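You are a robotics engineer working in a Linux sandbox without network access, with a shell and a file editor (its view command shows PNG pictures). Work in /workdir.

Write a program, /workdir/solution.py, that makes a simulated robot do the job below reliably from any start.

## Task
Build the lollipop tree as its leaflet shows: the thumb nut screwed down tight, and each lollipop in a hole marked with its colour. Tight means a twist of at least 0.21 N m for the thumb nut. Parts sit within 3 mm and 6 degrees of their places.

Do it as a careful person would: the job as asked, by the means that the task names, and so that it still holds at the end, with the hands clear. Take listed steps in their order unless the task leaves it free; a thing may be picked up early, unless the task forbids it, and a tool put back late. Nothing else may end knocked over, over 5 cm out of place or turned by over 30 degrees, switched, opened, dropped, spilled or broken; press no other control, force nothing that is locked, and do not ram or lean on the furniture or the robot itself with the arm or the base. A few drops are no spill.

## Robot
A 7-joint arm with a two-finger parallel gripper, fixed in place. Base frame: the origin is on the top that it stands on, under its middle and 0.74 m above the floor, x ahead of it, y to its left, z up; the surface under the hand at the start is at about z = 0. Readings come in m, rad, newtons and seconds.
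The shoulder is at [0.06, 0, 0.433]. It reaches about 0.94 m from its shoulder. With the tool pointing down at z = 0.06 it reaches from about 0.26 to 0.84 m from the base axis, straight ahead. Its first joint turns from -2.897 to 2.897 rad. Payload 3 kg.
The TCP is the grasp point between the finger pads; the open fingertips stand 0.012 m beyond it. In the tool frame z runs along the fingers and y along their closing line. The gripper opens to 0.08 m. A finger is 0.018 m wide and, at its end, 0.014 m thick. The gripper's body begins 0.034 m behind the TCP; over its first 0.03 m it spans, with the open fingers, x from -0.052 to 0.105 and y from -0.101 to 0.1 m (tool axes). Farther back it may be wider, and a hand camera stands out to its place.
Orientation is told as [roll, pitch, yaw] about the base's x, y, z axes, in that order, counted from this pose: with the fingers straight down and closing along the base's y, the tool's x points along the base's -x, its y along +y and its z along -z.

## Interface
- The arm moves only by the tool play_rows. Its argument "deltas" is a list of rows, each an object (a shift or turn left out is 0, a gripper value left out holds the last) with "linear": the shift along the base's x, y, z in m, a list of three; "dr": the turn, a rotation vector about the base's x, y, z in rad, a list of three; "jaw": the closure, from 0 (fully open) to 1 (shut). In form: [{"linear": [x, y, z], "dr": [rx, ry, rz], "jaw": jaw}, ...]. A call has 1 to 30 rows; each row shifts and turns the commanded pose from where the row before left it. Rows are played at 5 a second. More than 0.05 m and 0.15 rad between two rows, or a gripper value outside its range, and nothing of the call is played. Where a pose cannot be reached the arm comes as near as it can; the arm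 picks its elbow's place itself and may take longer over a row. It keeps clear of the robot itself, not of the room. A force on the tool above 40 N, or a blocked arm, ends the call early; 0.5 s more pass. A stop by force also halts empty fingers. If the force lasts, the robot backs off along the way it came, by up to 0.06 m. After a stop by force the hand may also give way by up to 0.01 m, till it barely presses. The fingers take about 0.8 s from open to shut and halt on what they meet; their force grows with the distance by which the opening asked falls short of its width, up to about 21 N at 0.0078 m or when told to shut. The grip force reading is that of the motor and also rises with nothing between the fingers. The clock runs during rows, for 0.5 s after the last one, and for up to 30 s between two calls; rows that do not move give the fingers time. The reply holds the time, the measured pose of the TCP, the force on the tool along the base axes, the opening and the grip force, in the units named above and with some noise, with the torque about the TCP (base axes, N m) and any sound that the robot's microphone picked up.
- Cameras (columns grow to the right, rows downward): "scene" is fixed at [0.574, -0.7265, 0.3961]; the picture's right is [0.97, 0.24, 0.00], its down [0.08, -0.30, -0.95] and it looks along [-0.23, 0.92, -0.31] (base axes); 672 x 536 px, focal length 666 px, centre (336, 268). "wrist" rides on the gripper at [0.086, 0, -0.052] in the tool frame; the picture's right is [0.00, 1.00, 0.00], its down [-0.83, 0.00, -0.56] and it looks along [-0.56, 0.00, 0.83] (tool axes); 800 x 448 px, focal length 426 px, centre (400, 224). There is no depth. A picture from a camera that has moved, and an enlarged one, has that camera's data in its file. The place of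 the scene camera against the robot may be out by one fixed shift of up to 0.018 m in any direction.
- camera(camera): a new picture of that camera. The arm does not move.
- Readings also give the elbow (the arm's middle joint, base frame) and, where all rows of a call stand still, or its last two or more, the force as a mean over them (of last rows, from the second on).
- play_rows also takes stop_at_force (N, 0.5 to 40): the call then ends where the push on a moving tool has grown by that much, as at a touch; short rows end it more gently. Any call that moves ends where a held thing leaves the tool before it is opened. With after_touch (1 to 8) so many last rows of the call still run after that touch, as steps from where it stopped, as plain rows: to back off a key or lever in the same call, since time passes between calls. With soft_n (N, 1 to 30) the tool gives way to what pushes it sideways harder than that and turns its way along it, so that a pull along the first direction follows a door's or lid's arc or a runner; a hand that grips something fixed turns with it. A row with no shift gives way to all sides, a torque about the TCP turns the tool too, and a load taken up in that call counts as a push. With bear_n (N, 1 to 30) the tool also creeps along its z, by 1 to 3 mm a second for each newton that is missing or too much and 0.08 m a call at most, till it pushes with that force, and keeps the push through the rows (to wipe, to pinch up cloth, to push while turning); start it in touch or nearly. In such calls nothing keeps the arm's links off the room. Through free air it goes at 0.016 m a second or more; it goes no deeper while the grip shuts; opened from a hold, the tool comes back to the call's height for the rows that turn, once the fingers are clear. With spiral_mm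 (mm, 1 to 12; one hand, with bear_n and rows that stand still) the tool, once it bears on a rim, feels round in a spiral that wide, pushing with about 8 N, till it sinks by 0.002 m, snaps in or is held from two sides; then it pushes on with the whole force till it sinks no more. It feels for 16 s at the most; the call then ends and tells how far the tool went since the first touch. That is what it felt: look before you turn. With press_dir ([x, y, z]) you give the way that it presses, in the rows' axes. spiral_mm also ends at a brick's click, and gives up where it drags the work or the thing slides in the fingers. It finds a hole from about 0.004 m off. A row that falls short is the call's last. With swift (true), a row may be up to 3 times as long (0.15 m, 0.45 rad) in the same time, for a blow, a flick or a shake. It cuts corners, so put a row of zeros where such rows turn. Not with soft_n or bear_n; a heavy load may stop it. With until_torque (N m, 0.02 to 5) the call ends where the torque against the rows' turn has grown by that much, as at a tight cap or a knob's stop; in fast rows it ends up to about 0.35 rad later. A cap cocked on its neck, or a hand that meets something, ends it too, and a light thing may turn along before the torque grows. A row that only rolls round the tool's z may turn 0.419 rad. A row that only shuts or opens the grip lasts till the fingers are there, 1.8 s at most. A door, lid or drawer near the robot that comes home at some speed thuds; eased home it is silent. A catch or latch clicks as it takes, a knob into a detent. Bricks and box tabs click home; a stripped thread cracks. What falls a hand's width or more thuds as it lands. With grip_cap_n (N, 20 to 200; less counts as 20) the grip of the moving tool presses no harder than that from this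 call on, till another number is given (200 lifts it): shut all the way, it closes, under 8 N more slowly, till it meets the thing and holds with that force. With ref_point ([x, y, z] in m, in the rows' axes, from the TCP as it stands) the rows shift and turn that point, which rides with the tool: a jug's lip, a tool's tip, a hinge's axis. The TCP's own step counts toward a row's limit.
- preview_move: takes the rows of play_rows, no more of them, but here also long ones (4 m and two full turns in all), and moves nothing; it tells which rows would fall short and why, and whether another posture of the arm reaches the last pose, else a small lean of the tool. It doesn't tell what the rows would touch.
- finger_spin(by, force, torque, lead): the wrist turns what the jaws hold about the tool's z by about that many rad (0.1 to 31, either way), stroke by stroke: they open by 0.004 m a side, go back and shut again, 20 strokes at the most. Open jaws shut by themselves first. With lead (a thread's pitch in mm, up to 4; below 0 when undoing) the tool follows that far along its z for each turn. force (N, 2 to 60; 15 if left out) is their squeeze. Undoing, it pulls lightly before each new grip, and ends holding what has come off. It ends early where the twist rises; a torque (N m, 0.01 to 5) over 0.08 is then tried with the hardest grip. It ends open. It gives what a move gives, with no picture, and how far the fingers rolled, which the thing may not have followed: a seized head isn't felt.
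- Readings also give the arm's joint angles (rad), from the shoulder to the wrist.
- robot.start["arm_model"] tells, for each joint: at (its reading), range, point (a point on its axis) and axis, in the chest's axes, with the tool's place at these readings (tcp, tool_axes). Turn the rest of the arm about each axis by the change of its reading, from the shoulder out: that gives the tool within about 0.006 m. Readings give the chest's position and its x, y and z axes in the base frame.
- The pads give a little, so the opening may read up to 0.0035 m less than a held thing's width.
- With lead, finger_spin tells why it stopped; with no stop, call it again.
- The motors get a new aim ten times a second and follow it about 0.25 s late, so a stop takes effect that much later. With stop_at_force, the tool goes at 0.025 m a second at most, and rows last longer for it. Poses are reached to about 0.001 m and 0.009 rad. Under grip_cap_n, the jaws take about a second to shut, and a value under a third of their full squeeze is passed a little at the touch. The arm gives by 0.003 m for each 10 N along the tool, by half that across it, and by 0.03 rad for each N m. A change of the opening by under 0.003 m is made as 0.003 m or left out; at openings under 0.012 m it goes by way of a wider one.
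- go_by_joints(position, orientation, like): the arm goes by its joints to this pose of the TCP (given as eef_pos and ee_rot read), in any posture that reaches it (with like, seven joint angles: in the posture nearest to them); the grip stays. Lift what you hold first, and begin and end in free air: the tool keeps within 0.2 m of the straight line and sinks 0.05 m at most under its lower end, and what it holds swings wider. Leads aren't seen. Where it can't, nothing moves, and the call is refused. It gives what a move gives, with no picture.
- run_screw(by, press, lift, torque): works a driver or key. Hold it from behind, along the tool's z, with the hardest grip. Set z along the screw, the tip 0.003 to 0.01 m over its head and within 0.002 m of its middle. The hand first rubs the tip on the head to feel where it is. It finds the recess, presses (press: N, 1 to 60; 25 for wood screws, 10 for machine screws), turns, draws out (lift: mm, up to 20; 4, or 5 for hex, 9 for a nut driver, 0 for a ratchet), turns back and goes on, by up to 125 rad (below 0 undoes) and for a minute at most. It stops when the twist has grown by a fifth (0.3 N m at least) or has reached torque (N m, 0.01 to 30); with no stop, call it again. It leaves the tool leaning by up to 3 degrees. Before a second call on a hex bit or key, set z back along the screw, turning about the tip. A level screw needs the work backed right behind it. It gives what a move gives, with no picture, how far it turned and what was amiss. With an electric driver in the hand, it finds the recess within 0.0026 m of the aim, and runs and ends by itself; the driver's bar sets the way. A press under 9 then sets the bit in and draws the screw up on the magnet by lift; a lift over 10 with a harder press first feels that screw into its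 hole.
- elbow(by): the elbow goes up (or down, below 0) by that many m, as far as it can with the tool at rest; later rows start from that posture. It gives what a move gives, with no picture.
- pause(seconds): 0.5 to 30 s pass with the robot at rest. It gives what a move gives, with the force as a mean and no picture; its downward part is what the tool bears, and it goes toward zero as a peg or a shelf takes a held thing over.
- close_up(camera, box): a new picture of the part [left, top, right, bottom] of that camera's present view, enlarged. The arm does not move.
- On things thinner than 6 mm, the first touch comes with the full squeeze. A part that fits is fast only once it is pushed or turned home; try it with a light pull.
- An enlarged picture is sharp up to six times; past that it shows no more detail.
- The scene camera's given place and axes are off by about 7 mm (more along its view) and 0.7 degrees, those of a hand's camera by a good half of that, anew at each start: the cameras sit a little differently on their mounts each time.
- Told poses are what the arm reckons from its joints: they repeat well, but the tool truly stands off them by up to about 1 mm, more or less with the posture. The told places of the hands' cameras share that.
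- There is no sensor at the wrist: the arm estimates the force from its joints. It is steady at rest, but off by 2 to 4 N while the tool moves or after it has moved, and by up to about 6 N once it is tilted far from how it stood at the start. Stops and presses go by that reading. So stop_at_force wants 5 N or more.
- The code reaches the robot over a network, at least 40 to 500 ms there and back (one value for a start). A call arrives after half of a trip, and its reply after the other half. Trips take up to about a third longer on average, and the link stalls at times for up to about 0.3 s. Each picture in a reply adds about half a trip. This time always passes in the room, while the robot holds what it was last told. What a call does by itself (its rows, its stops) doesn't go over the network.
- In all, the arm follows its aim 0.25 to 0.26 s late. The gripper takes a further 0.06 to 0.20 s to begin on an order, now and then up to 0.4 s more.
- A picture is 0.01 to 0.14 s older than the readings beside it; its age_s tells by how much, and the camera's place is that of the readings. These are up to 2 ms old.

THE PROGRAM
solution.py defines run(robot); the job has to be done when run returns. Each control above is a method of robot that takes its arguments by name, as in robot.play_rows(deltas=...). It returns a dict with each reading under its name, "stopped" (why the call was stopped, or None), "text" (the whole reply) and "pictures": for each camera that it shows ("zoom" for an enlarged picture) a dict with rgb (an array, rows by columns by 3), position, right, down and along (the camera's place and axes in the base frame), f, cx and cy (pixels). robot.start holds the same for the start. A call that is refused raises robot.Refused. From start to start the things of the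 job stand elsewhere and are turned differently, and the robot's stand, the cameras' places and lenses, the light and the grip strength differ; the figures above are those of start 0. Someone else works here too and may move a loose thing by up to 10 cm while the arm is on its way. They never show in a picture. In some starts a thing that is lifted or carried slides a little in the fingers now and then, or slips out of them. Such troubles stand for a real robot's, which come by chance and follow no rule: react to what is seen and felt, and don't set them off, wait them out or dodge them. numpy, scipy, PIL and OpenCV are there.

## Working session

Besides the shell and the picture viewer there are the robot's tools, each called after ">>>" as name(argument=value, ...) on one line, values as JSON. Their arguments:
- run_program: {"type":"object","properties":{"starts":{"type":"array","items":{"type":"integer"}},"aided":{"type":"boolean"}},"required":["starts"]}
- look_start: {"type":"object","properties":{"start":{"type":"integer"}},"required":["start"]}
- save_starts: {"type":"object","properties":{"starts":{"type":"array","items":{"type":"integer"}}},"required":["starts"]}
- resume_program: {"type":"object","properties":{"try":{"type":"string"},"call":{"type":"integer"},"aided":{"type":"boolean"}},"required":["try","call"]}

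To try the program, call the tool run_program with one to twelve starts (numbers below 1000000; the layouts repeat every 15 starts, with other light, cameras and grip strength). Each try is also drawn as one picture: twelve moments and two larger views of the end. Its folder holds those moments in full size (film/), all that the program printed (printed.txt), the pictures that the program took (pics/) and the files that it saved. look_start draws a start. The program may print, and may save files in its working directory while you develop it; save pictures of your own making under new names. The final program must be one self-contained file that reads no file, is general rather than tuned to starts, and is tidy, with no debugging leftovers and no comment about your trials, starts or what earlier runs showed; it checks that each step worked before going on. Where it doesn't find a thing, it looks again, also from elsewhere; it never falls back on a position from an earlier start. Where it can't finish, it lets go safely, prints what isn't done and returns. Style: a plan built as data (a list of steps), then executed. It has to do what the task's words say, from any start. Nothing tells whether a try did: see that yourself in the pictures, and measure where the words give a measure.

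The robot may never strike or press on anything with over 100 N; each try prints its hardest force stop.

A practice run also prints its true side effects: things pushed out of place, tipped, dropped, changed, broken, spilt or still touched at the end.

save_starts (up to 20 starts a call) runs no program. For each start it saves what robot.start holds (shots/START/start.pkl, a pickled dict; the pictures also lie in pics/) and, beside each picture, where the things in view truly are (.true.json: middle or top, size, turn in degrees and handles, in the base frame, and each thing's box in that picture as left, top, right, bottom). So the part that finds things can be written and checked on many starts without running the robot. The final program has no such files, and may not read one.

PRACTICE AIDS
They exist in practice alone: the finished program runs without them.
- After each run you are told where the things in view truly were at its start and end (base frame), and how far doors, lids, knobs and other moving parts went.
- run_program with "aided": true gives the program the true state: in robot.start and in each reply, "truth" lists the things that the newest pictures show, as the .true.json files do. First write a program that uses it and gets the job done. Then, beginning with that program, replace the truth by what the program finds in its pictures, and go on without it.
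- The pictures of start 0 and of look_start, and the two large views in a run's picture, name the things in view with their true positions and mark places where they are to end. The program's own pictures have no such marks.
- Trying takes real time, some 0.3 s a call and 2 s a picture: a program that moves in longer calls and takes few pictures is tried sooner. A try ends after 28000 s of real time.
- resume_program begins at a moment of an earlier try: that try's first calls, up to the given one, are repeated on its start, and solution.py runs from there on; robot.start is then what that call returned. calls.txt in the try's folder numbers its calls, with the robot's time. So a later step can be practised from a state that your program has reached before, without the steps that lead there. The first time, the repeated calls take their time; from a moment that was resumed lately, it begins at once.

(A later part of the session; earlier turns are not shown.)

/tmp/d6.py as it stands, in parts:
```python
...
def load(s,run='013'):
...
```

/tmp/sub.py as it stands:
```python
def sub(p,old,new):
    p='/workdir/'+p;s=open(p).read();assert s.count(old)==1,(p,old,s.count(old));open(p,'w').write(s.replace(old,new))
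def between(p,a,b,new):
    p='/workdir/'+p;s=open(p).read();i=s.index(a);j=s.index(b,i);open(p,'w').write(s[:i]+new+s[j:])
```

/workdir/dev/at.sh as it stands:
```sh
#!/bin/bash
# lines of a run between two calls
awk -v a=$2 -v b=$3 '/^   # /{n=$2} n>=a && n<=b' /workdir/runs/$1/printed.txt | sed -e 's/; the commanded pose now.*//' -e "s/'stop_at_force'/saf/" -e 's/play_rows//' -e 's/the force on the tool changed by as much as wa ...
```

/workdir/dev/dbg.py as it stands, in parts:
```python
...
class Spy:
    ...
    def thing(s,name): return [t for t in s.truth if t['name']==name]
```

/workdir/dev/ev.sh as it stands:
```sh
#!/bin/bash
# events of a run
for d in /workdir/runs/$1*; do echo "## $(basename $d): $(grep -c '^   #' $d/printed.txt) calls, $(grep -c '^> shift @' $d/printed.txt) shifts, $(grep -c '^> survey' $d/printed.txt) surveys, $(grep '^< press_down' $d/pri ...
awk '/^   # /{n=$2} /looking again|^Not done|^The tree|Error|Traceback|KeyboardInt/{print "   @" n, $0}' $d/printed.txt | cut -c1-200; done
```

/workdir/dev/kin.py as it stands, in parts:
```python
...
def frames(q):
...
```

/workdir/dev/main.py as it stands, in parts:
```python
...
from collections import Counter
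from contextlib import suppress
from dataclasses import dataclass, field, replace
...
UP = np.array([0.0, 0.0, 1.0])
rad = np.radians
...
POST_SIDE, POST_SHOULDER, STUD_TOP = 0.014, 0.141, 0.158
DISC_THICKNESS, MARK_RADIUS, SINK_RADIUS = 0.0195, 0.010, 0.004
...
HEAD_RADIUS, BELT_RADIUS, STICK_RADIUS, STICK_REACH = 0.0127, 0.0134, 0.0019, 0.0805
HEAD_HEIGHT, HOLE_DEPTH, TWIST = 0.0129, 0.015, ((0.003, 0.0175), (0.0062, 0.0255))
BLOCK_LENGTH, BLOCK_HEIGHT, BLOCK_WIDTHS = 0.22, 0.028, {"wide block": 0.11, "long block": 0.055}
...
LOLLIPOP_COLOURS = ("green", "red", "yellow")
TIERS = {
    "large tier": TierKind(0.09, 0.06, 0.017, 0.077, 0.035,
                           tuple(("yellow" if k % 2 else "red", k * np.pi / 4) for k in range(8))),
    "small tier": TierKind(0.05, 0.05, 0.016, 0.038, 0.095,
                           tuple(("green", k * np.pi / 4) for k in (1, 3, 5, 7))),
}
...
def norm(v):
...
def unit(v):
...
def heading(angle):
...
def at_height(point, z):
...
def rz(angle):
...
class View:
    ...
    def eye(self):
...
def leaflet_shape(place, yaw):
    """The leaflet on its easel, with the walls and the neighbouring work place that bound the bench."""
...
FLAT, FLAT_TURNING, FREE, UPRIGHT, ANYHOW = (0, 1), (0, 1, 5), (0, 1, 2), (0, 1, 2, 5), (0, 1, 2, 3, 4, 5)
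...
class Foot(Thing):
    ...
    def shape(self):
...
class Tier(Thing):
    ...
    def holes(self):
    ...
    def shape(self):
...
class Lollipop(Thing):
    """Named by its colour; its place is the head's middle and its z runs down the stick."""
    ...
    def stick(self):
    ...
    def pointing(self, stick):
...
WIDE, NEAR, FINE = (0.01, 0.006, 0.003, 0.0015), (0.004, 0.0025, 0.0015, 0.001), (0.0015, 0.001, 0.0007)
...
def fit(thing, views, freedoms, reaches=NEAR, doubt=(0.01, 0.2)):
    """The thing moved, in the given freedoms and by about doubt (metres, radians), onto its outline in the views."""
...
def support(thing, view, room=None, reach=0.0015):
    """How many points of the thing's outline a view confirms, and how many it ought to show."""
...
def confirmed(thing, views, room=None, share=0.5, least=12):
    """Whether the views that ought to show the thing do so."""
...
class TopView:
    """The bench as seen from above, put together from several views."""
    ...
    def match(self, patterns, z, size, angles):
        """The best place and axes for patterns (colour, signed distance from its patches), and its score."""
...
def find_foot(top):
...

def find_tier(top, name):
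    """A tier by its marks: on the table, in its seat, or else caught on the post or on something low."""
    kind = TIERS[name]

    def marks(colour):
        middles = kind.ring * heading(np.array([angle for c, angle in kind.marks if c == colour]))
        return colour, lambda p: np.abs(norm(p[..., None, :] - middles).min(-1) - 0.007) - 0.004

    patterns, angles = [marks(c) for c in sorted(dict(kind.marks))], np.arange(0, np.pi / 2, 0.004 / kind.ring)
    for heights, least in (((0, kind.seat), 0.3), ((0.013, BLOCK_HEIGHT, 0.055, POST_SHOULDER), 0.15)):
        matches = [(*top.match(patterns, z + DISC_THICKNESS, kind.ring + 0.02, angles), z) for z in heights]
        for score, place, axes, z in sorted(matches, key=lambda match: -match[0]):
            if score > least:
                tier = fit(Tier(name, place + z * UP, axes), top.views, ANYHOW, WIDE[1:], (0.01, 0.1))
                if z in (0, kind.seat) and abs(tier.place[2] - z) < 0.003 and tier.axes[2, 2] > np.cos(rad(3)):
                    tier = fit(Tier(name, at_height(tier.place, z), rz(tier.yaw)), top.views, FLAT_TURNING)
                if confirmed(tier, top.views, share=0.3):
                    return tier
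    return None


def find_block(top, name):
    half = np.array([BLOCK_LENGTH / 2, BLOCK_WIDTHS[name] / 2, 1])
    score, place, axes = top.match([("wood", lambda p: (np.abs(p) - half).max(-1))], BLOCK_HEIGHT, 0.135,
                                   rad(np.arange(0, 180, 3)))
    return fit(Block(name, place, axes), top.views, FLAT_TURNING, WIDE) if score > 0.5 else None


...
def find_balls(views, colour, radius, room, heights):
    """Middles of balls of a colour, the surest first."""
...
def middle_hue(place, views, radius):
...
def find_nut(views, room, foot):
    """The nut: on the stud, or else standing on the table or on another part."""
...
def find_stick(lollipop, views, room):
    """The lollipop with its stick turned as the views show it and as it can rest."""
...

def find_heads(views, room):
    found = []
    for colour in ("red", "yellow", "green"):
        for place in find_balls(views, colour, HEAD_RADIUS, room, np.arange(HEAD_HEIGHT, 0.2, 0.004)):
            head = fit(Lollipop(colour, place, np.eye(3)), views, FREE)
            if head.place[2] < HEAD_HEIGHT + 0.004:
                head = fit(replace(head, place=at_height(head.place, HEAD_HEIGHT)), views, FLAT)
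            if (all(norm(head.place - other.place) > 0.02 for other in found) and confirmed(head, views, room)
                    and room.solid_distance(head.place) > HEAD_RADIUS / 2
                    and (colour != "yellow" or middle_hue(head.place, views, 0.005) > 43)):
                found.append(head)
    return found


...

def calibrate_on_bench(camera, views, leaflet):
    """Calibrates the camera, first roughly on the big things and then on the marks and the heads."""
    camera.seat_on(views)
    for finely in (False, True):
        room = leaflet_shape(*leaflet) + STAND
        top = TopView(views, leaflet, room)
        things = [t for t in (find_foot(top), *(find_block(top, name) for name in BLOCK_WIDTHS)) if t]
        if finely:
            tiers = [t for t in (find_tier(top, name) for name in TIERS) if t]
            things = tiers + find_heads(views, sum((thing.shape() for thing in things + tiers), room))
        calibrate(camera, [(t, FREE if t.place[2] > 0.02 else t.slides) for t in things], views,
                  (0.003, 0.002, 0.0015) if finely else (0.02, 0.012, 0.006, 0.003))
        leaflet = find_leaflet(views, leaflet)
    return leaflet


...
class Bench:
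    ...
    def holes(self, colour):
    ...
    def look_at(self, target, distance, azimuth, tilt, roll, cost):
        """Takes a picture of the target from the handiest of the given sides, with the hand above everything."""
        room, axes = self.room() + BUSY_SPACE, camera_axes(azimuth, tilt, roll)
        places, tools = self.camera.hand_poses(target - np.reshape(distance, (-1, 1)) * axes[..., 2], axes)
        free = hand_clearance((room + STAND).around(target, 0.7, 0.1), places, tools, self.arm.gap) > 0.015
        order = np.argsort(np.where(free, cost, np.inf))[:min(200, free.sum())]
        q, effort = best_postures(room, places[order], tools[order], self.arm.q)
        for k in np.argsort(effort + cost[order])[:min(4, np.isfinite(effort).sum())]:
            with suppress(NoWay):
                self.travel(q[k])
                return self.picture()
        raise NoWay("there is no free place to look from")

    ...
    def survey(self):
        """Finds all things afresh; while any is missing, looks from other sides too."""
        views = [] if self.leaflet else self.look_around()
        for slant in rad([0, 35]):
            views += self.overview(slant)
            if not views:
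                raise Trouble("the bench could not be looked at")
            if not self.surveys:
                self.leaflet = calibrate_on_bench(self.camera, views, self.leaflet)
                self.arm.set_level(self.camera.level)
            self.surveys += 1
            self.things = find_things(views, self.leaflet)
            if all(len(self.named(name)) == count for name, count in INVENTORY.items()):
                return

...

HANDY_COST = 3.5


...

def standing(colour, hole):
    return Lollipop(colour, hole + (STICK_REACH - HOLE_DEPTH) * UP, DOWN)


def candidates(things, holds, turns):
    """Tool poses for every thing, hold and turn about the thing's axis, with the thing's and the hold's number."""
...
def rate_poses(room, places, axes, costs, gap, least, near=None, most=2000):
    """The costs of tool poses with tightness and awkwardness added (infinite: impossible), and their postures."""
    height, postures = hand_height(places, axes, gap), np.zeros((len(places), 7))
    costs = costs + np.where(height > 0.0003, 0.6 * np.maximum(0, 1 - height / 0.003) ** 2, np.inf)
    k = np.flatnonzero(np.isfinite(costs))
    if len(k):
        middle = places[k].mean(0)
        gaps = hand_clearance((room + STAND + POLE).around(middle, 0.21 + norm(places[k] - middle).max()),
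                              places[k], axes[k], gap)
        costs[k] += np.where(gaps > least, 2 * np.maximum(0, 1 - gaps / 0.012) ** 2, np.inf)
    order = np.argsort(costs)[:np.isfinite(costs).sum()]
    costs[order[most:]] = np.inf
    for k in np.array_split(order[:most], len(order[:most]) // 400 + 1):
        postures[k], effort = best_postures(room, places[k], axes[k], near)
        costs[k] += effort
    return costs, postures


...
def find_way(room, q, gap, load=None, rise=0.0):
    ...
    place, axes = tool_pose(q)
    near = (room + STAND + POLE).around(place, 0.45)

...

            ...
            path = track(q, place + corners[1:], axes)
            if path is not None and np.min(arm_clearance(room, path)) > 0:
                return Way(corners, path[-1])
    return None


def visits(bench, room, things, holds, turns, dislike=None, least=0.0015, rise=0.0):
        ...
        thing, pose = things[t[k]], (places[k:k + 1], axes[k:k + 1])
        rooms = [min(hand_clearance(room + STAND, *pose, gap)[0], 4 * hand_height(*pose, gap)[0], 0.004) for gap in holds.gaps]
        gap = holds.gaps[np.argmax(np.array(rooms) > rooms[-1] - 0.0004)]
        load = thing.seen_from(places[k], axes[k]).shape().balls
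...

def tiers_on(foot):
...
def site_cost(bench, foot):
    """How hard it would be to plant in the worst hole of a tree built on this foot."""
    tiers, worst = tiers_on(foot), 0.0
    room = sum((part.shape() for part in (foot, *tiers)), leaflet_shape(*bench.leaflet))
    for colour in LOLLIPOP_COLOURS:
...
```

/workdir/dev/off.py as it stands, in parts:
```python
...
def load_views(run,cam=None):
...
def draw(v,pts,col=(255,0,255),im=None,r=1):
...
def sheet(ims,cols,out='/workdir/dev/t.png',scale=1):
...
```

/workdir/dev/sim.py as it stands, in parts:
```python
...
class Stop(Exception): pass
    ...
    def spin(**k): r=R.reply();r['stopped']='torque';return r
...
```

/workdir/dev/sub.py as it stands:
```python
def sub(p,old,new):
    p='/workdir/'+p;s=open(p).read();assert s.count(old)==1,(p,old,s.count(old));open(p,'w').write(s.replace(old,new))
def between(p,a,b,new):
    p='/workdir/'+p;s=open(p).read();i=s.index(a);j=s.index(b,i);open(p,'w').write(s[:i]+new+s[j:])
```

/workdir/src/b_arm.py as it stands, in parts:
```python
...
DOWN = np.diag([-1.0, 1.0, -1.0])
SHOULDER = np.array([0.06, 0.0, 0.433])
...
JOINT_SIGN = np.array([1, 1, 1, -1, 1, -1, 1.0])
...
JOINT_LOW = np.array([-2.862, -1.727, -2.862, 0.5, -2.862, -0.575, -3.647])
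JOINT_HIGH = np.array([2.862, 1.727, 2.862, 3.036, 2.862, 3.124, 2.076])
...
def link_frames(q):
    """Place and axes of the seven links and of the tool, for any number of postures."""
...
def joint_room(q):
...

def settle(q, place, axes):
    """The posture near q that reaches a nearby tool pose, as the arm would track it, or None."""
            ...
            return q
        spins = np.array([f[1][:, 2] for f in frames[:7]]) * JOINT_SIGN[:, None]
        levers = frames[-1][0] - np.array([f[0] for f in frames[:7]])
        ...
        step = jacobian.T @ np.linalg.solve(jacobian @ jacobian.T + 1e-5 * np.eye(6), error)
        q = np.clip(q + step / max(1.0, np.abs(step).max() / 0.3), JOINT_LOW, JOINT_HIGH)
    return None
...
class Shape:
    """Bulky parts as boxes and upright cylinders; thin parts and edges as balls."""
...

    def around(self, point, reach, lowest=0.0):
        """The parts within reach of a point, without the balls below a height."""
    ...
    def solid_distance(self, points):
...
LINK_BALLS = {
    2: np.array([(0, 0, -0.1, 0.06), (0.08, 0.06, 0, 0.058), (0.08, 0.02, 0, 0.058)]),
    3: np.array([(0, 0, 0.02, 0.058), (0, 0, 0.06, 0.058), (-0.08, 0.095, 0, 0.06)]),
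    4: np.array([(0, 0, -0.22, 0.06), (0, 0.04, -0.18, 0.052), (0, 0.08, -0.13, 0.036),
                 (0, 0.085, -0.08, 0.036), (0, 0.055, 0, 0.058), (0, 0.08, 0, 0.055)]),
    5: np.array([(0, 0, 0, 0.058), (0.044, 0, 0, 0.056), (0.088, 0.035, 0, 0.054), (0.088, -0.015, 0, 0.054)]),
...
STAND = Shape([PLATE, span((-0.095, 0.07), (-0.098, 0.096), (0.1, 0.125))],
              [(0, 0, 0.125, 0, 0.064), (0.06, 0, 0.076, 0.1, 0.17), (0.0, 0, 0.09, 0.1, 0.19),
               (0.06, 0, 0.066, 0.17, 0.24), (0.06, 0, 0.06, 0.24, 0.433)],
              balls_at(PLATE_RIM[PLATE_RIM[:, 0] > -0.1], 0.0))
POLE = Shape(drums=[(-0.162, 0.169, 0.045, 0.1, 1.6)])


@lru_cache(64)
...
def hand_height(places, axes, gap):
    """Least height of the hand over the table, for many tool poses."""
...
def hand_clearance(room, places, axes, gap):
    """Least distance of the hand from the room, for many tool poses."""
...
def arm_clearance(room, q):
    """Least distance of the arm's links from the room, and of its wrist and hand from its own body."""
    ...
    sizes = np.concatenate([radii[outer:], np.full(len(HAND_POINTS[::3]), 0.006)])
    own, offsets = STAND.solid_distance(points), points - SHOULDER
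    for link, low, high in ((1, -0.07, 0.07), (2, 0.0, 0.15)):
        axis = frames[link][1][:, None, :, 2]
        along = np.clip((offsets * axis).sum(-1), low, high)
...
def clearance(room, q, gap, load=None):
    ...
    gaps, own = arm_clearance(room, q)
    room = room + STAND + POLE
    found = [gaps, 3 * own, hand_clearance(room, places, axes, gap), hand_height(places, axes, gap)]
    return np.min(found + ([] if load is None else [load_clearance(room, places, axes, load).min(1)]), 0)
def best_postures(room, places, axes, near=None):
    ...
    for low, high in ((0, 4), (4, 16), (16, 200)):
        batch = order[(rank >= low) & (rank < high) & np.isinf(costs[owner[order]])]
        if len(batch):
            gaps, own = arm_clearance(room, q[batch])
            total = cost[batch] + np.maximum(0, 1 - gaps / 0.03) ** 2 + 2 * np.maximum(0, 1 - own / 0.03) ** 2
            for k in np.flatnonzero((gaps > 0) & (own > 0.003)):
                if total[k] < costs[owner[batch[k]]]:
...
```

```bash
cd /workdir; dev/ev.sh 016 | head -40; dev/at.sh 016_start16 70 80 200 | tail -22; dev/at.sh 016_start16 430 440 200 | tail -16;  dev/at.sh 016_start20 505 557 150 | grep -v "go_by\|camera" | grep -v "^      \(foot\|large\|small\|wide\|long\|red\|green\|nut\)"
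```

```text
## 016_start16: 535 calls, 6 shifts, 5 surveys, 2 misses
   @79 room round the foot: the red lollipop is not where it was; looking again
   @291 red lollipop 1 in its hole: the hand was stopped on its way out; looking again
   @439 yellow lollipop 3 in its hole: the yellow lollipop is not where it was; looking again
   @535 The tree is built.
## 016_start20: 590 calls, 7 shifts, 7 surveys, 11 misses
   @80 the small tier on the post: the small tier is not where it was; looking again
   @169 green lollipop 1 in its hole: the green lollipop did not find its hole; looking again
   @516 yellow lollipop 4 in its hole: the yellow lollipop is not where it was; looking again
   @533 yellow lollipop 4 in its hole: the yellow lollipop is not where it was; looking again
   @555 yellow lollipop 4 in its hole: the yellow lollipop is not where it was; looking again
   @590 The tree is built.
## 016_start24: 1335 calls, 10 shifts, 25 surveys, 37 misses
   @118 the thumb nut tight: the large tier is not where it was; looking again
   @133 the parts found: the arm was stopped on its way; looking again
   @341 red lollipop 4 in its hole: the red lollipop is not where it was; looking again
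   @357 green lollipop 4 in its hole: there is no way to take the green lollipop; looking again
   @386 the small tier on the post: the small tier was not found; looking again
   @499 yellow lollipop 1 in its hole: the yellow lollipop did not find its hole; looking again
   @583 yellow lollipop 1 in its hole: the yellow lollipop did not find its hole; looking again
   @618 the small tier on the post: the small tier was not found; looking again
   @767 yellow lollipop 4 in its hole: the yellow lollipop did not find its hole; looking again
   @795 green lollipop 3 in its hole: the green lollipop is not where it was; looking again
   @871 yellow lollipop 4 in its hole: the yellow lollipop did not find its hole; looking again
   @894 green lollipop 4 in its hole: there is no way to take the green lollipop; looking again
   @909 green lollipop 4 in its hole: there is no way to take the green lollipop; looking again
   @938 the small tier on the post: the small tier was not found; looking again
   @985 yellow lollipop 4 in its hole: there is no way to fit the yellow lollipop; looking again
   @1050 yellow lollipop 4 in its hole: there is no way to fit the yellow lollipop; looking again
   @1086 the small tier on the post: the small tier was not found; looking again
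   @1108 green lollipop 3 in its hole: the hand met something on its way in; looking again
   @1139 the small tier on the post: the small tier was not found; looking again
   @1154 green lollipop 4 in its hole: there is no way to take the green lollipop; looking again
   @1183 the small tier on the post: the small tier was not found; looking again
   @1198 green lollipop 4 in its hole: there is no way to take the green lollipop; looking again
   @1248 green lollipop 4 in its hole: there is no way to take the green lollipop; looking again
   @1335 Not done: the small tier on the post; green lollipop 1 in its hole; green lollipop 2 in its hole; green lollipop 3 in its hole; green lollipop 4 in its hole
   # 70 go_by_joints {} t155 [ 0.2471 -0.4176  0.0879] F [ 0.3 -1.3  0. ] g 0.0423 
   # 71 camera
> look_again @71 red [ 0.2499 -0.4095  0.0129]>[-0.137 -0.982 -0.133]
< look_again red [ 0.2505 -0.4075  0.0129]>[-0.126 -0.983 -0.133] 0.0s
   # 72  {saf: 8, 'rows': 3} t158 [ 0.2478 -0.4062  0.0195] F [-1.1 -0.3 -0.2] g 0.0423 
< approach red [ 0.2505 -0.4075  0.0129]>[-0.126 -0.983 -0.133] 0.1s
   # 73  {'rows': 1, 'jaw': 1.0} t160 [ 0.2478 -0.4062  0.0195] F [-1.1 -0.3 -0.2] g 0.0244 
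   # 74  {'rows': 5} t161 [ 0.2489 -0.4062  0.0994] F [-1.3  0.1 -1.1] g 0.0244 
> put_down @74
   # 75 go_by_joints {} t164 [-0.0147 -0.5854  0.1002] F [-0.2 -0.1 -1.5] g 0.0246 
   # 76  {saf: 8, 'rows': 4} t168 [-0.0145 -0.5845  0.0213] F [-1.1 -0.5 -0.7] g 0.0244 
> let_go @76 red [-0.0137 -0.5837  0.0139] c4.0 gap42 a-90 f-54 off[-3  0  6] legs1/1 red [-0.0137 -0.5837  0.0129]>[ 0.991  0.    -0.137]
   # 77  {'rows': 1, 'jaw': 0.47} t169 [-0.0145 -0.5845  0.0212] F [-1.  -0.5 -0.6] g 0.0414 
   # 78  {'rows': 4} t171 [-0.005  -0.5674  0.0885] F [ 0.2  0.2 -1.5] g 0.0414 
< put_down red [-0.0137 -0.5837  0.0129]>[ 0.991  0.    -0.137] 0.6s
   # 79 camera
> look_again @79 red [-0.0137 -0.5837  0.0129]>[ 0.991  0.    -0.137]
room round the foot: the red lollipop is not where it was; looking again
===== the parts found @79
   # 80  {'rows': 7} t173 [-0.0053 -0.5662  0.2476] F [ 0.5  0.5 -1. ] g 0.0414 
> survey @80
< look_again yellow [ 0.3057 -0.2735  0.1182]>[ 0.  0. -1.] 0.0s
===== yellow lollipop 3 in its hole @434
> pick_for_planting @434 yellow
< pick_for_planting yellow [ 0.0799 -0.622   0.0129] c0.9 gap42 a54 f0 off[0 0 3] legs1/1 1.2s
> take @434 yellow [ 0.0799 -0.622   0.0129] c0.9 gap42 a54 f0 off[0 0 3] legs1/1
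> approach @434 yellow [ 0.0799 -0.622   0.0129] c0.9 gap42 a54 f0 off[0 0 3] legs1/1
   # 435  {'rows': 1, 'jaw': 0.47} t914 [ 0.3551 -0.237   0.1611] F [-2.2  0.6 -2.8] g 0.042 
   # 436 go_by_joints {} t917 [ 0.3312 -0.1875  0.0933] F [ 0.4  0.7 -1.3] g 0.042 
   # 437 go_by_joints {} t919 [ 0.4061 -0.2943  0.2652] F [-0.2  0.7  0.9] g 0.042 
   # 438 go_by_joints {} t921 [ 0.0454 -0.6144  0.0768] F [ 0.8  1.3 -0.1] g 0.042 
   # 439 camera
> look_again @439 yellow [ 0.0799 -0.622   0.0129]>[ 0.964 -0.233 -0.132]
yellow lollipop 3 in its hole: the yellow lollipop is not where it was; looking again
===== the parts found @439
   # 440  {'rows': 7} t924 [ 0.0464 -0.6134  0.2374] F [-0.3  0.9 -0.5] g 0.042 
> survey @440
< survey  5.1s
      yellow [ 0.5311 -0.0112  0.1186]>[ 0.002  0.059 -0.998]
      yellow [ 0.4437 -0.0763  0.1188]>[ 0.005  0.056 -0.998]
      yellow [0.4667 0.0846 0.1201]>[-0.01  -0.05  -0.999]
      yellow [0.3779 0.0184 0.1147]>[ 0.316  0.688 -0.653]
===== yellow lollipop 4 in its hole @511
> pick_for_planting @511 yellow
> make_room_for @511
> shift @511 yellow [0.3779 0.0184 0.1147] c0.6 gap42 a90 f0 off[0 0 3] legs2/2
> take @511 yellow [0.3779 0.0184 0.1147] c0.6 gap42 a90 f0 off[0 0 3] legs2/2
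> approach @511 yellow [0.3779 0.0184 0.1147] c0.6 gap42 a90 f0 off[0 0 3] legs2/2
   # 512  {'rows': 1, 'jaw': 0.47} t1044 [0.3386 0.2496 0.3483] F [ 0.  -0.6  1.5] g 0.0424 
> look_again @516 yellow [0.3779 0.0184 0.1147]>[ 0.316  0.688 -0.653]
yellow lollipop 4 in its hole: the yellow lollipop is not where it was; looking again
===== the parts found @516
> survey @516
< survey  5.0s
      yellow [ 0.5311 -0.0109  0.1179]>[ 0.001  0.057 -0.998]
      yellow [ 0.4435 -0.0761  0.1183]>[ 0.005  0.056 -0.998]
      yellow [0.4668 0.0853 0.1194]>[-0.011 -0.056 -0.998]
      yellow [0.3776 0.0176 0.116 ]>[ 0.301  0.684 -0.664]
===== yellow lollipop 4 in its hole @529
> pick_for_planting @529 yellow
> make_room_for @529
> shift @529 yellow [0.3776 0.0176 0.116 ] c1.6 gap42 a-90 f0 off[0 0 3] legs1/1
> take @529 yellow [0.3776 0.0176 0.116 ] c1.6 gap42 a-90 f0 off[0 0 3] legs1/1
> approach @529 yellow [0.3776 0.0176 0.116 ] c1.6 gap42 a-90 f0 off[0 0 3] legs1/1
   # 530  {'rows': 1, 'jaw': 0.47} t1080 [0.3384 0.2497 0.3483] F [-0.4  0.7  1. ] g 0.0424 
> look_again @533 yellow [0.3776 0.0176 0.116 ]>[ 0.301  0.684 -0.664]
yellow lollipop 4 in its hole: the yellow lollipop is not where it was; looking again
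===== the parts found @533
   # 534  {'rows': 5} t1087 [0.3294 0.0647 0.2431] F [-1.9  2.1 -1.8] g 0.0424 
> survey @534
< survey  5.9s
      yellow [ 0.531  -0.0114  0.1188]>[ 0.002  0.06  -0.998]
      yellow [ 0.4433 -0.0765  0.1192]>[ 0.009  0.058 -0.998]
      yellow [0.4652 0.087  0.1114]>[ 0.088 -0.101 -0.991]
      yellow [0.3772 0.0161 0.1188]>[ 0.02 -0.01 -1.  ]
===== yellow lollipop 4 in its hole @550
> pick_for_planting @550 yellow
> make_room_for @550
> shift @550 yellow [0.4652 0.087  0.1114] c0.6 gap42 a29 f0 off[0 0 3] legs1/1
> take @550 yellow [0.4652 0.087  0.1114] c0.6 gap42 a29 f0 off[0 0 3] legs1/1
> approach @550 yellow [0.4652 0.087  0.1114] c0.6 gap42 a29 f0 off[0 0 3] legs1/1
   # 551  {'rows': 1, 'jaw': 0.47} t1120 [0.3384 0.2498 0.3483] F [-0.5  0.4  0.9] g 0.0424 
> look_again @555 yellow [0.4652 0.087  0.1114]>[ 0.088 -0.101 -0.991]
yellow lollipop 4 in its hole: the yellow lollipop is not where it was; looking again
===== the parts found @555
> survey @555
```

```bash
cd /workdir; export OMP_NUM_THREADS=1 OPENBLAS_NUM_THREADS=1; dev/at.sh 016_start16 80 96 200 | grep "^      red"; dev/at.sh 016_start16 440 460 200 | grep "^      yellow"; dev/at.sh 016_start20 0 100 200 | grep "^      small"; cat > /tmp/a.py <<'E'
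import sys; sys.path.insert(0,'/workdir/dev')
from off import *
cam,V=load_views('016_start16');D={v.n:v for v in V}
ims=[draw(D[79],np.array([-0.0137,-0.5837,0.0129]),r=3),draw(D[439],np.array([0.0799,-0.622,0.0129]),r=3)]
cam,V=load_views('016_start20');D={v.n:v for v in V}
ims+=[D[80].rgb[:,:,::-1],D[516].rgb[:,:,::-1]]
sheet(ims,2)
E
python3 /tmp/a.py
```

```text
      red [0.3722 0.1671 0.0129]>[-0.991 -0.002 -0.137]
      red [-0.0153 -0.2841  0.0129]>[ 0.991 -0.015 -0.131]
      red [-0.006  -0.5465  0.0129]>[ 0.919 -0.369 -0.137]
      red [0.5241 0.0205 0.0129]>[-0.442  0.887 -0.137]
      yellow [ 0.2198 -0.6917  0.0129]>[ 0.644 -0.754 -0.132]
      yellow [ 0.0792 -0.6595  0.0129]>[ 0.982  0.175 -0.074]
      yellow [ 0.1968 -0.2913  0.1182]>[ 0.042 -0.033 -0.999]
      yellow [ 0.3086 -0.2713  0.1172]>[-0.016 -0.046 -0.999]
      small tier [ 0.4687 -0.3971  0.    ] yaw21.7 tilt0.0
      small tier [ 0.4766 -0.4624  0.    ] yaw12.2 tilt0.0
```

View /workdir/dev/t.png

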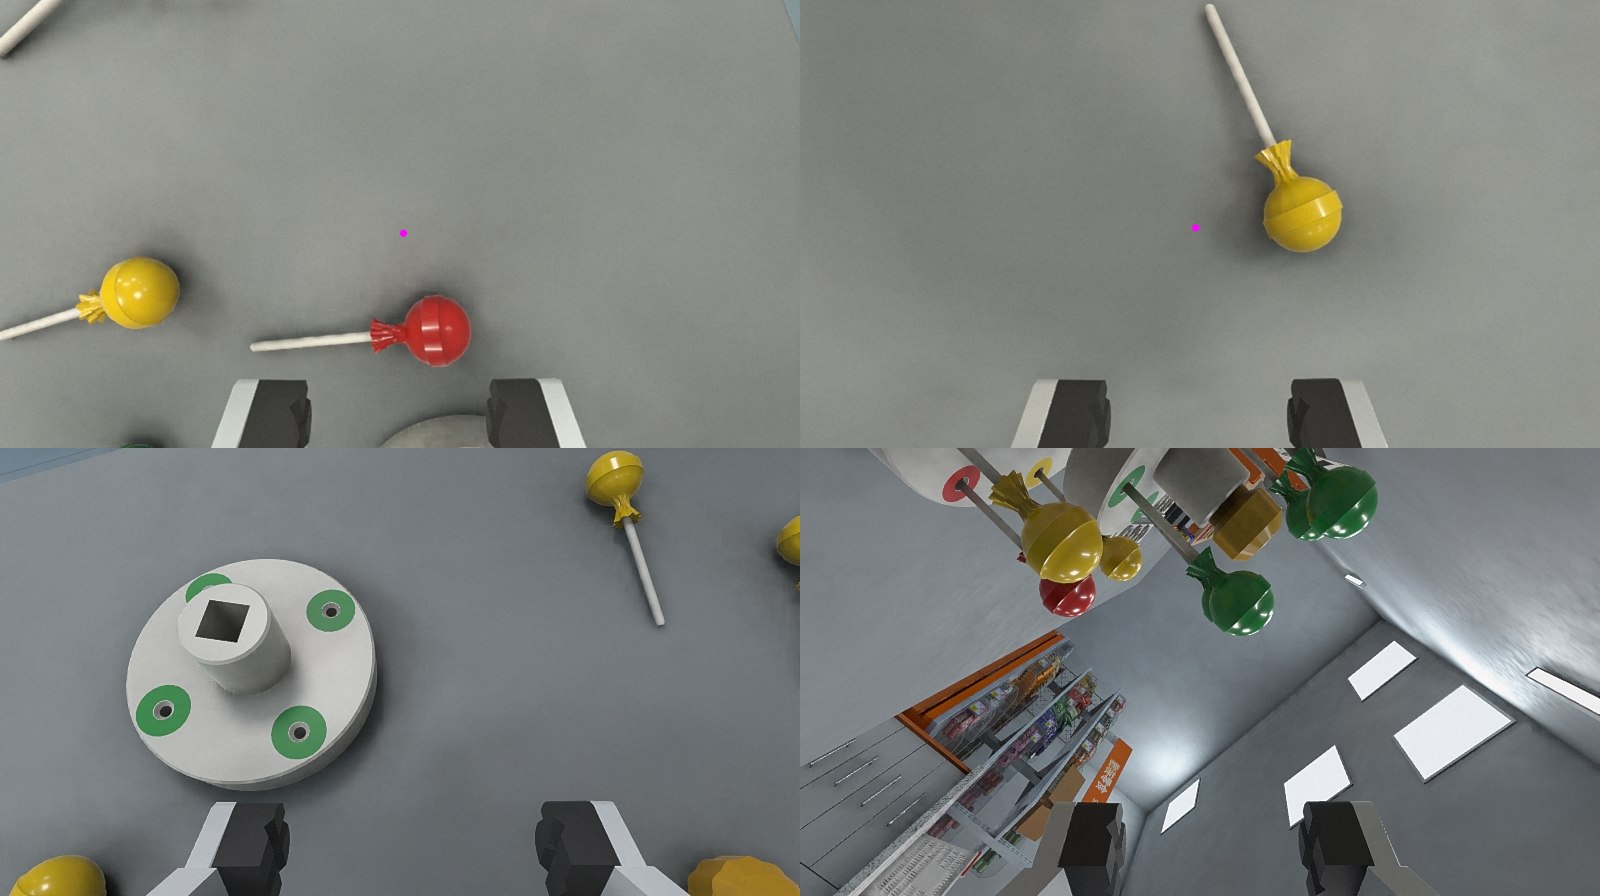

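```bash
cd /workdir; dev/at.sh 016_start24 108 120 330; grep -h -A12 "^> slide_foot" runs/01[456]*/printed.txt | grep "#" | cut -c1-150 | head -20; grep -h "finger_spin" runs/016_start{16,20}/printed.txt | cut -c1-500
```

```text
   # 108  {saf: 8, 'rows': 3} t224 [ 0.0979 -0.5244  0.0166] F [-0.1  0.5 -0.4] g 0.052 
< approach nut [ 0.0977 -0.524   0.    ] yaw0.0 tilt0.0 0.3s
   # 109  {'rows': 1, 'jaw': 1.0} t226 [ 0.098  -0.5243  0.0165] F [-0.1  0.5 -0.5] g 0.0304 
   # 110  {'rows': 5} t227 [ 0.0979 -0.5238  0.0963] F [-0.9  0.9 -1.5] g 0.0304 
> carry @110
   # 111 go_by_joints {} t230 [ 0.2775 -0.3794  0.1698] F [-0.9  0.8  0.3] g 0.0304 
   # 112 go_by_joints {} t233 [ 0.3031 -0.2204  0.2039] F [ 1.4  0.  -0.1] g 0.0304 
< carry nut [ 0.3031 -0.2203  0.145 ] c1.3 gap52 a180 f0 off[ 0  0 16] legs2/1 0.8s
   # 113 camera
> follow_tree @113 small tier [ 0.3031 -0.2203  0.095 ] yaw-8.6 tilt0.0
> look_again @113 small tier [ 0.3031 -0.2203  0.095 ] yaw-8.6 tilt0.0
< look_again small tier [ 0.3027 -0.2203  0.095 ] yaw-8.6 tilt0.0 0.0s
< follow_tree small tier [ 0.3027 -0.2203  0.095 ] yaw-8.6 tilt0.0 0.0s
   # 114  {saf: 8, 'rows': 1} t235 [ 0.3029 -0.2201  0.1807] F [ 0.9  1.3 -0.6] g 0.0304 
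> press_down @114 [ 0.3026 -0.2203  0.1609] 0.002
   # 115  {saf: 6, 'rows': 13} t237 [ 0.3037 -0.22    0.1688] F [1.8 3.1 0.7] g 0.0304 stopped in row 8: touch
< press_down 0.0073 0.0s
   # 116 finger_spin {'by': 31, 'force': 15, 'torque': 0.3, 'lead': 1.25} t241 [ 0.2989 -0.2179  0.1689] F [-0.2  0.1 -8.7] g 0.0307 stopped: the force on the tool passed its limit at 40 N (the readings are from after the stop); the commanded pose is now the measured one | fingers rolled: 0.367 | strokes: 1
   # 117  {'rows': 4} t243 [ 0.2981 -0.2169  0.2293] F [ -0.2   1.2 -20.7] g 0.0304 
   # 118 camera
> follow_tree @118 large tier [ 0.3027 -0.2203  0.035 ] yaw-8.6 tilt0.0
> look_again @118 large tier [ 0.3027 -0.2203  0.035 ] yaw-8.6 tilt0.0
the thumb nut tight: the large tier is not where it was; looking again
===== the parts found @118
> survey @118
   # 119 go_by_joints {} t245 [ 0.4352 -0.2968  0.351 ] F [  0.8  -0.6 -20.9] g 0.0304 
   # 120 go_by_joints {} t247 [ 0.3915 -0.3034  0.2496] F [  1.4   1.9 -20.8] g 0.03 
   # 100 play_rows {'rows': 1, 'jaw': 0.5} t211 [ 0.261  -0.2896  0.2392] F [ 0.1 -1.9 -1. ] g 0.0414 
   # 101 go_by_joints {} t214 [ 0.4519 -0.068   0.3102] F [ 0.  -0.4 -0.5] g 0.0414 
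   # 102 go_by_joints {} t216 [ 0.1927 -0.2299  0.1599] F [ 0.3  1.1 -1.2] g 0.0414 
   # 103 camera
   # 104 play_rows {'stop_at_force': 8, 'rows': 5} t221 [ 0.2252 -0.2688  0.129 ] F [0.  0.9 0.7] g 0.0414 
   # 105 play_rows {'rows': 1, 'jaw': 1.0} t222 [ 0.2251 -0.2689  0.129 ] F [-0.1  0.4  0.8] g 0.014 
   # 106 play_rows {'rows': 1} t223 [ 0.2254 -0.268   0.1336] F [  0.4   1.5 -16.6] g 0.014 
   # 169 finger_spin {'by': 31, 'force': 15, 'torque': 0.3, 'lead': 1.25} t392 [ 0.2643 -0.3364  0.1644] F [ 0.5  0.  -0.3] g 0.0479 fingers rolled: 17.279 | strokes: 7
   # 170 finger_spin {'by': 31, 'force': 15, 'torque': 0.3, 'lead': 1.25} t454 [ 0.2643 -0.3364  0.1614] F [ 0.3  0.7 -0.4] g 0.0473 fingers rolled: 15.708 | strokes: 6
   # 171 finger_spin {'by': 31, 'force': 15, 'torque': 0.3, 'lead': 1.25} t490 [ 0.2641 -0.3369  0.1602] F [ 0.3  1.2 -1.4] g 0.0473 fingers rolled: 4.992 | strokes: 4 | stopped: the twist at the wrist rose to the torque asked for
   # 124 finger_spin {'by': 31, 'force': 15, 'torque': 0.3, 'lead': 1.25} t297 [0.455  0.0041 0.1641] F [ 0.  -0.3 -1.8] g 0.0473 fingers rolled: 17.104 | strokes: 6
   # 125 finger_spin {'by': 31, 'force': 15, 'torque': 0.3, 'lead': 1.25} t362 [0.4556 0.0047 0.1597] F [0.3 0.1 0. ] g 0.0473 fingers rolled: 15.882 | strokes: 6
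   # 126 finger_spin {'by': 31, 'force': 15, 'torque': 0.3, 'lead': 1.25} t400 [0.4544 0.0045 0.1581] F [-0.6 -0.2  0.4] g 0.0473 fingers rolled: 4.817 | strokes: 4 | stopped: the twist at the wrist rose to the torque asked for
```

```bash
cd /workdir/dev; cat > /tmp/e.py <<'E'
from sub import *
A,B,F,G,H,I,J=('src/a_head.py','src/b_arm.py','src/f_find.py','src/g_bench.py','src/h_plan.py','src/i_hand.py','src/j_steps.py')
sub(A,'from contextlib import suppress','from contextlib import contextmanager, suppress')
sub(A,'0.0129, 0.015, ((0.003','0.0129, 0.016, ((0.003')
# singularities
sub(B,'''def settle(q, place, axes):''','''def jacobian(frames):
    """How the tool shifts and, weighed as a length, turns with each joint."""
    spins = np.stack([axes[..., 2] for _, axes in frames[:7]], -2) * JOINT_SIGN[:, None]
    levers = np.stack([frames[-1][0] - place for place, _ in frames[:7]], -2)
    return np.swapaxes(np.concatenate([np.cross(spins, levers), 0.3 * spins], -1), -1, -2)


def force_noise(q):
    """Newtons by which the felt force errs for a newton metre in the joints; large near a singular posture."""
    matrix = jacobian(link_frames(q))
    spread = np.linalg.inv(matrix @ np.swapaxes(matrix, -1, -2) + 1e-7 * np.eye(6))
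    return np.sqrt(np.trace(spread[..., :3, :3], axis1=-2, axis2=-1))


def settle(q, place, axes):''')
between(B,'        spins = np.array([f[1][:, 2] for f in frames[:7]])','        q = np.clip(q + step /','''        matrix = jacobian(frames)
        matrix[:, np.minimum(q - JOINT_LOW, JOINT_HIGH - q) < 0.005] *= 0.05
        step = matrix.T @ np.linalg.solve(matrix @ matrix.T + 1e-5 * np.eye(6), error)
''')
sub(B,'''        batch = order[(rank >= low) & (rank < high) & np.isinf(costs[owner[order]])]''','''        batch = order[(rank >= low) & (rank < high) & (cost[order] < costs[owner[order]] - 0.5)]''')
sub(B,'''            total = cost[batch] + np.maximum(0, 1 - gaps / 0.03) ** 2 + 2 * np.maximum(0, 1 - own / 0.03) ** 2
''','''            total = (cost[batch] + np.maximum(0, 1 - gaps / 0.03) ** 2 + 2 * np.maximum(0, 1 - own / 0.03) ** 2
                     + np.clip(force_noise(q[batch]) / 10 - 0.9, 0, 3))
''')
# the robot's own margins
sub(B,'''    def around(self, point, reach, lowest=0.0):''','''    def grown(self, margin):
        return Shape([(middle, half + margin, axes) for middle, half, axes in self.boxes],
                     [np.add(drum, (0, 0, margin, -margin, margin)) for drum in self.drums],
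                     self.balls + (0, 0, 0, margin))

    def around(self, point, reach, lowest=0.0):''')
sub(B,'''POLE = Shape(drums=[(-0.162, 0.169, 0.045, 0.1, 1.6)])
''','''POLE = Shape(drums=[(-0.162, 0.169, 0.045, 0.1, 1.6)])
OWN_BODY = STAND.grown(0.011) + POLE  # with the distance that the robot keeps from itself
''')
between(B,'    own, offsets = STAND.solid_distance(points), points - SHOULDER','    for link, low, high in','''    own, offsets = STAND.solid_distance(points), points - SHOULDER
    own[:, len(LINK_BALLS[4]):len(radii) - outer] -= 0.016
''')
sub(B,'''    room = room + STAND + POLE
    found''','''    room = room + OWN_BODY
    found''')
sub(H,'(room + STAND + POLE).around(middle,','(room + OWN_BODY).around(middle,')
sub(H,'near = (room + STAND + POLE).around(place, 0.45)','near = (room + OWN_BODY).around(place, 0.45)')
sub(H,'''            if path is not None and np.min(arm_clearance(room, path)) > 0:
''','''            if (path is not None and np.min(arm_clearance(room, path)) > 0
                    and joint_room(path).min() > min(joint_room(q), 0.07) - 0.008):
''')
sub(H,'''        rooms = [min(hand_clearance(room + STAND, *pose, gap)[0], 4 * hand_height(*pose, gap)[0], 0.004) for gap in holds.gaps]
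''','''        rooms = [min(hand_clearance(room + OWN_BODY, *pose, gap)[0], 4 * hand_height(*pose, gap)[0], 0.004)
                 for gap in holds.gaps]
''')
sub(G,'hand_clearance((room + STAND).around(target, 0.7, 0.1)','hand_clearance((room + OWN_BODY).around(target, 0.7, 0.1)')
sub(H,'''    """How hard it would be to plant in the worst hole of a tree built on this foot."""
    tiers, worst = tiers_on(foot), 0.0
''','''    """How hard the hardest step of building on this foot would be; near the shoulder the nut is hard to spin."""
    tiers, worst = tiers_on(foot), HANDY_COST + (SPINNING_REACH - norm((foot.place - SHOULDER)[:2])) / 0.005
''')
sub(H,'HANDY_COST = 3.5\n','HANDY_COST, SPINNING_REACH = 3.5, 0.33\n')
# the survey of the tree
between(F,'def find_tier(top, name):','def find_block','''def find_tier(top, name, screwed_down=False):
    """A tier by its marks: on the table, in its seat, or else caught on the post or on something low."""
    kind = TIERS[name]

    def marks(colour):
        middles = kind.ring * heading(np.array([angle for c, angle in kind.marks if c == colour]))
        return colour, lambda p: np.abs(norm(p[..., None, :] - middles).min(-1) - 0.007) - 0.004

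    patterns, angles = [marks(c) for c in sorted(dict(kind.marks))], np.arange(0, np.pi / 2, 0.004 / kind.ring)
    searches = ((0, kind.seat), 0.3), ((0, 0.013, BLOCK_HEIGHT, 0.055, kind.seat, POST_SHOULDER), 0.15)
    for heights, least in [((kind.seat,), 0.1)] if screwed_down else searches:
        matches = [(*top.match(patterns, z + DISC_THICKNESS, kind.ring + 0.02, angles), z) for z in heights]
        for score, place, axes, z in sorted(matches, key=lambda match: -match[0]):
            if score > least:
                tier = Tier(name, place + z * UP, axes)
                if not screwed_down:
                    tier = fit(tier, top.views, ANYHOW, WIDE[1:], (0.01, 0.1))
                if z in (0, kind.seat) and abs(tier.place[2] - z) < 0.003 and tier.axes[2, 2] > np.cos(rad(3)):
                    tier = fit(Tier(name, at_height(tier.place, z), rz(tier.yaw)), top.views, FLAT_TURNING)
                if confirmed(tier, top.views, share=0.3):
                    return tier
    return None


''')
between(F,'def find_heads(views, room):','def calibrate_on_bench','''def find_heads(views, room, known=()):
    """The heads of the lollipops, other than those already known."""
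    found = list(known)
    for colour in LOLLIPOP_COLOURS:
        for place in find_balls(views, colour, HEAD_RADIUS, room, np.arange(HEAD_HEIGHT, 0.2, 0.004)):
            head = fit(Lollipop(colour, place, np.eye(3)), views, FREE)
            if head.place[2] < HEAD_HEIGHT + 0.004:
                head = fit(replace(head, place=at_height(head.place, HEAD_HEIGHT)), views, FLAT)
            if (all(norm(head.place - other.place) > 0.02 for other in found) and confirmed(head, views, room)
                    and room.solid_distance(head.place) > HEAD_RADIUS / 2
                    and (colour != "yellow" or middle_hue(head.place, views, 0.005) > 43)):
                found.append(head)
    return found[len(known):]


def standing(colour, hole):
    return Lollipop(colour, hole + (STICK_REACH - HOLE_DEPTH) * UP, DOWN)


def seated_in(hole, head):
    """The lollipop standing in the hole, if its head is where it then would be."""
    reach = hole - HOLE_DEPTH * UP - head.place
    fits = norm(reach[:2]) < 0.01 and abs(norm(reach) - STICK_REACH) < 0.005 and reach[2] < 0
    return head.pointing(unit(reach)) if fits else None


def find_planted(views, room, colour, hole):
    head = fit(standing(colour, hole), views, FLAT, WIDE[1:], (0.004, 0))
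    return seated_in(hole, head) if confirmed(head, views, room, share=0.45) else None


def find_things(views, leaflet, screwed_down):
    """Everything on the bench that the views show; under the tight nut the tiers stand as one."""
    room = leaflet_shape(*leaflet) + STAND
    top = TopView(views, leaflet, room)
    large = find_tier(top, "large tier", screwed_down)
    if screwed_down:
        small = large and Tier("small tier", at_height(large.place, TIERS["small tier"].seat), large.axes)
    else:
        small = find_tier(top, "small tier")
    hidden = large is not None and large.place[2] == large.kind.seat
    foot = Foot("foot", at_height(large.place, 0), large.axes) if hidden else find_foot(top)
    things = [t for t in (foot, large, small, *(find_block(top, name) for name in BLOCK_WIDTHS)) if t]
    room = sum((thing.shape() for thing in things), room)
    marks = [mark for tier in (large, small) if tier for mark in tier.holes()]
    planted = list(filter(None, (find_planted(views, room, *mark) for mark in marks if screwed_down)))
    for head in find_heads(views, room, planted):
        seated = (seated_in(hole, head) for _, hole in marks)
        things.append(next(filter(None, seated), None) or find_stick(head, views, room))
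    return things + planted + list(filter(None, [find_nut(views, room, foot)]))


''')
sub(H,'''def standing(colour, hole):
    return Lollipop(colour, hole + (STICK_REACH - HOLE_DEPTH) * UP, DOWN)


''','')
sub(G,'find_things(views, self.leaflet)','find_things(views, self.leaflet, self.nut_tight)')
E
python3 /tmp/e.py && ./build.sh && cat > /tmp/a.py <<'E'
import sys; sys.path.insert(0,'/workdir/dev')
from off import *
import main as M
for run in ('016_start16','016_start20','016_start24'):
    cam,V=load_views(run);S=pickle.load(open(f'/workdir/runs/{run}/states.pkl','rb'))
    for (n,goal,d),nxt in zip(S,S[1:]+[(10**6,0,S[-1][2])]):
        if goal not in('the parts found','the tree looked over'): continue
        d=pickle.loads(d);d2=pickle.loads(nxt[2])
        if not d['nut_tight']: continue
        views=[v for v in V if n<v.n<=nxt[0]][:6]
        for v in views: v.camera=d['camera'];v.layers={}
        t0=time.time();T=find_things(views,d['leaflet'],True)
        room=sum((t.shape() for t in T if not isinstance(t,(Lollipop,Nut))),leaflet_shape(*d['leaflet'])+STAND)
        out=[]
        for tier in T:
            if isinstance(tier,Tier):
                for c,h in tier.holes():
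                    head=fit(standing(c,h),views,FLAT,WIDE[1:],(.004,0));s=sum(support(head,v,room) for v in views)
                    was=any(seated_in(h,t) for t in d['things'] if t.name==c)
                    out.append('%s%s%d'%(c[0].upper() if was else c[0],'!' if was!=bool(find_planted(views,room,c,h)) else '',100*s[0]/max(s[1],1)))
        print(run[-2:],n,len(views),len(T),' '.join(out),[t.title for t in T if isinstance(t,Lollipop) and t.place[2]>.03 and t.stick[2]>-.98],'%.1fs'%(time.time()-t0))
E
export OMP_NUM_THREADS=1 OPENBLAS_NUM_THREADS=1; python3 /tmp/a.py
```

```text
16 291 6 18 r0 y3 r12 y3 R95 y3 r3 y0 G92 G95 G89 G89 [] 3.2s
16 439 6 18 R82 y3 R81 Y89 R93 Y84 R90 y0 G89 G93 G90 G87 [] 3.2s
16 499 6 18 R82 Y60 R81 Y89 R93 Y85 R92 Y50 G87 G87 G90 G90 [] 2.6s
20 169 6 18 r15 y3 r3 y3 r1 y3 r3 y12 g14 g9 g12 g12 [] 4.1s
20 497 6 18 R81 Y68 R90 Y69 R92 Y92 R84 Y87 G91 G94 G82 G92 [] 2.4s
20 516 6 18 R83 Y64 R92 Y70 R93 Y92 R84 Y87 G96 G94 G89 G94 [] 2.2s
20 533 6 18 R75 Y68 R90 Y71 R92 Y92 R84 Y89 G89 G92 G81 G92 [] 2.2s
20 555 6 18 R75 y!62 R89 Y71 R93 Y92 R85 Y87 G85 G93 G82 G94 [] 2.3s
24 341 6 18 r0 y0 R87 y3 R90 y0 R88 y0 G90 G89 G90 G87 [] 2.8s
24 357 6 18 r0 y0 R90 y3 R89 y0 R89 y0 g!90 G89 G90 G87 [] 2.9s
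24 386 6 18 r0 y0 R90 y1 R89 y0 R86 y0 G90 G87 G90 G85 [] 2.6s
24 499 6 18 R77 y0 R90 y3 R90 y0 R86 y0 G90 G87 G90 G89 [] 2.5s
24 583 6 18 R78 y0 R90 y3 R89 y0 R84 y0 G85 G87 G90 G89 [] 2.5s
24 618 6 18 R78 y0 R90 y3 R90 y0 R90 y0 G90 G85 G90 G88 [] 2.7s
24 767 6 19 R78 Y93 R89 Y92 R89 y0 R86 Y71 G90 G85 G90 G89 [] 2.4s
24 795 6 18 R77 Y91 R90 Y92 R89 y0 R90 Y72 g!90 G85 g!90 G88 [] 2.4s
24 871 6 18 R78 Y93 R90 Y92 R89 y0 R86 Y72 G95 G81 G90 G90 [] 2.5s
24 894 6 19 R79 Y93 R87 Y93 R89 y0 R85 Y73 g!85 G87 G90 G88 [] 2.5s
24 909 6 18 R79 Y91 R90 Y92 R89 y0 R87 Y74 g!90 G85 G90 G88 [] 2.4s
24 938 6 18 R77 Y91 R89 Y93 R89 y0 R87 Y73 G85 G85 G90 G91 [] 2.6s
24 985 6 18 R78 Y91 R90 Y93 R87 y0 R86 Y70 G85 G84 G90 G83 [] 2.5s
24 1050 6 18 R76 Y92 R89 Y90 R89 y0 R85 Y74 G84 G87 G90 G85 [] 2.4s
24 1086 6 19 R77 Y91 R89 Y92 R87 y0 R85 Y74 G81 G85 G90 G87 [] 2.5s
24 1108 6 18 R79 Y92 R90 Y93 R87 y0 R85 Y73 g!90 G85 g!90 G87 [] 2.4s
24 1139 6 18 R79 Y91 R89 Y90 R87 y0 R87 Y72 G90 G87 G90 G90 [] 2.4s
24 1154 6 18 R80 Y91 R87 Y90 R90 y0 R85 Y73 g!95 G82 G90 G89 [] 2.4s
24 1183 6 19 R79 Y93 R87 Y90 R89 y0 R88 Y69 g!85 G85 G90 G88 [] 2.5s
24 1198 6 19 R79 Y93 R89 Y92 R89 y0 R88 Y73 g!80 G90 G90 G88 [] 2.4s
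24 1248 6 18 R77 Y93 R90 Y95 R92 y0 R83 Y67 g!80 G90 G93 G87 [] 2.4s
24 1302 6 18 R76 Y90 R92 Y95 R92 Y90 R84 Y67 G87 G90 G90 G87 [] 2.1s
```

```bash
cd /workdir/dev; python3 - <<'E'
from sub import *
sub('src/f_find.py','confirmed(head, views, room, share=0.45)','confirmed(head, views, room, share=0.33)')
E
./build.sh; cat > /tmp/a.py <<'E'
import sys; sys.path.insert(0,'/workdir/dev')
from off import *
import main as M
run='016_start24';ims=[]
cam,V=load_views(run);S=pickle.load(open(f'/workdir/runs/{run}/states.pkl','rb'))
for (n,goal,d),nxt in zip(S,S[1:]):
    if n not in (767,894,1086,1183,1198) or goal!='the parts found': continue
    d=pickle.loads(d);views=[v for v in V if n<v.n<=nxt[0]][:6]
    for v in views: v.camera=d['camera'];v.layers={}
    T=find_things(views,d['leaflet'],True)
    room=sum((t.shape() for t in T if not isinstance(t,(Lollipop,Nut))),leaflet_shape(*d['leaflet'])+STAND)
    for t in T:
        if isinstance(t,Lollipop) and t.stick[2]>-.98:
            print(n,t.name,t.place,t.stick,[support(t,v,room).tolist() for v in views])
E
export OMP_NUM_THREADS=1 OPENBLAS_NUM_THREADS=1; python3 /tmp/a.py; dev/at.sh 016_start24 1302 1335 | grep "^      "
```

```text
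767 yellow [ 0.1118 -0.5222  0.0129] [ 0.8506  0.5081 -0.1351] [[29, 32], [0, 0], [0, 0], [0, 0], [0, 0], [29, 32]]
894 yellow [ 0.1566 -0.4695  0.0129] [-0.4996 -0.8554 -0.1365] [[29, 32], [29, 32], [18, 18], [0, 0], [0, 0], [16, 16]]
1086 yellow [ 0.0938 -0.4409  0.0129] [-0.863   0.4853 -0.14  ] [[29, 32], [29, 32], [29, 32], [14, 14], [0, 0], [0, 0]]
1183 yellow [ 0.0936 -0.4411  0.0129] [-0.8688  0.4779 -0.1293] [[0, 0], [29, 32], [29, 32], [29, 32], [29, 32], [0, 0]]
1198 yellow [ 0.0937 -0.4413  0.0129] [-0.8644  0.4844 -0.1346] [[0, 0], [0, 0], [30, 32], [29, 32], [29, 32], [29, 32]]bash: dev/at.sh: No such file or directory
```

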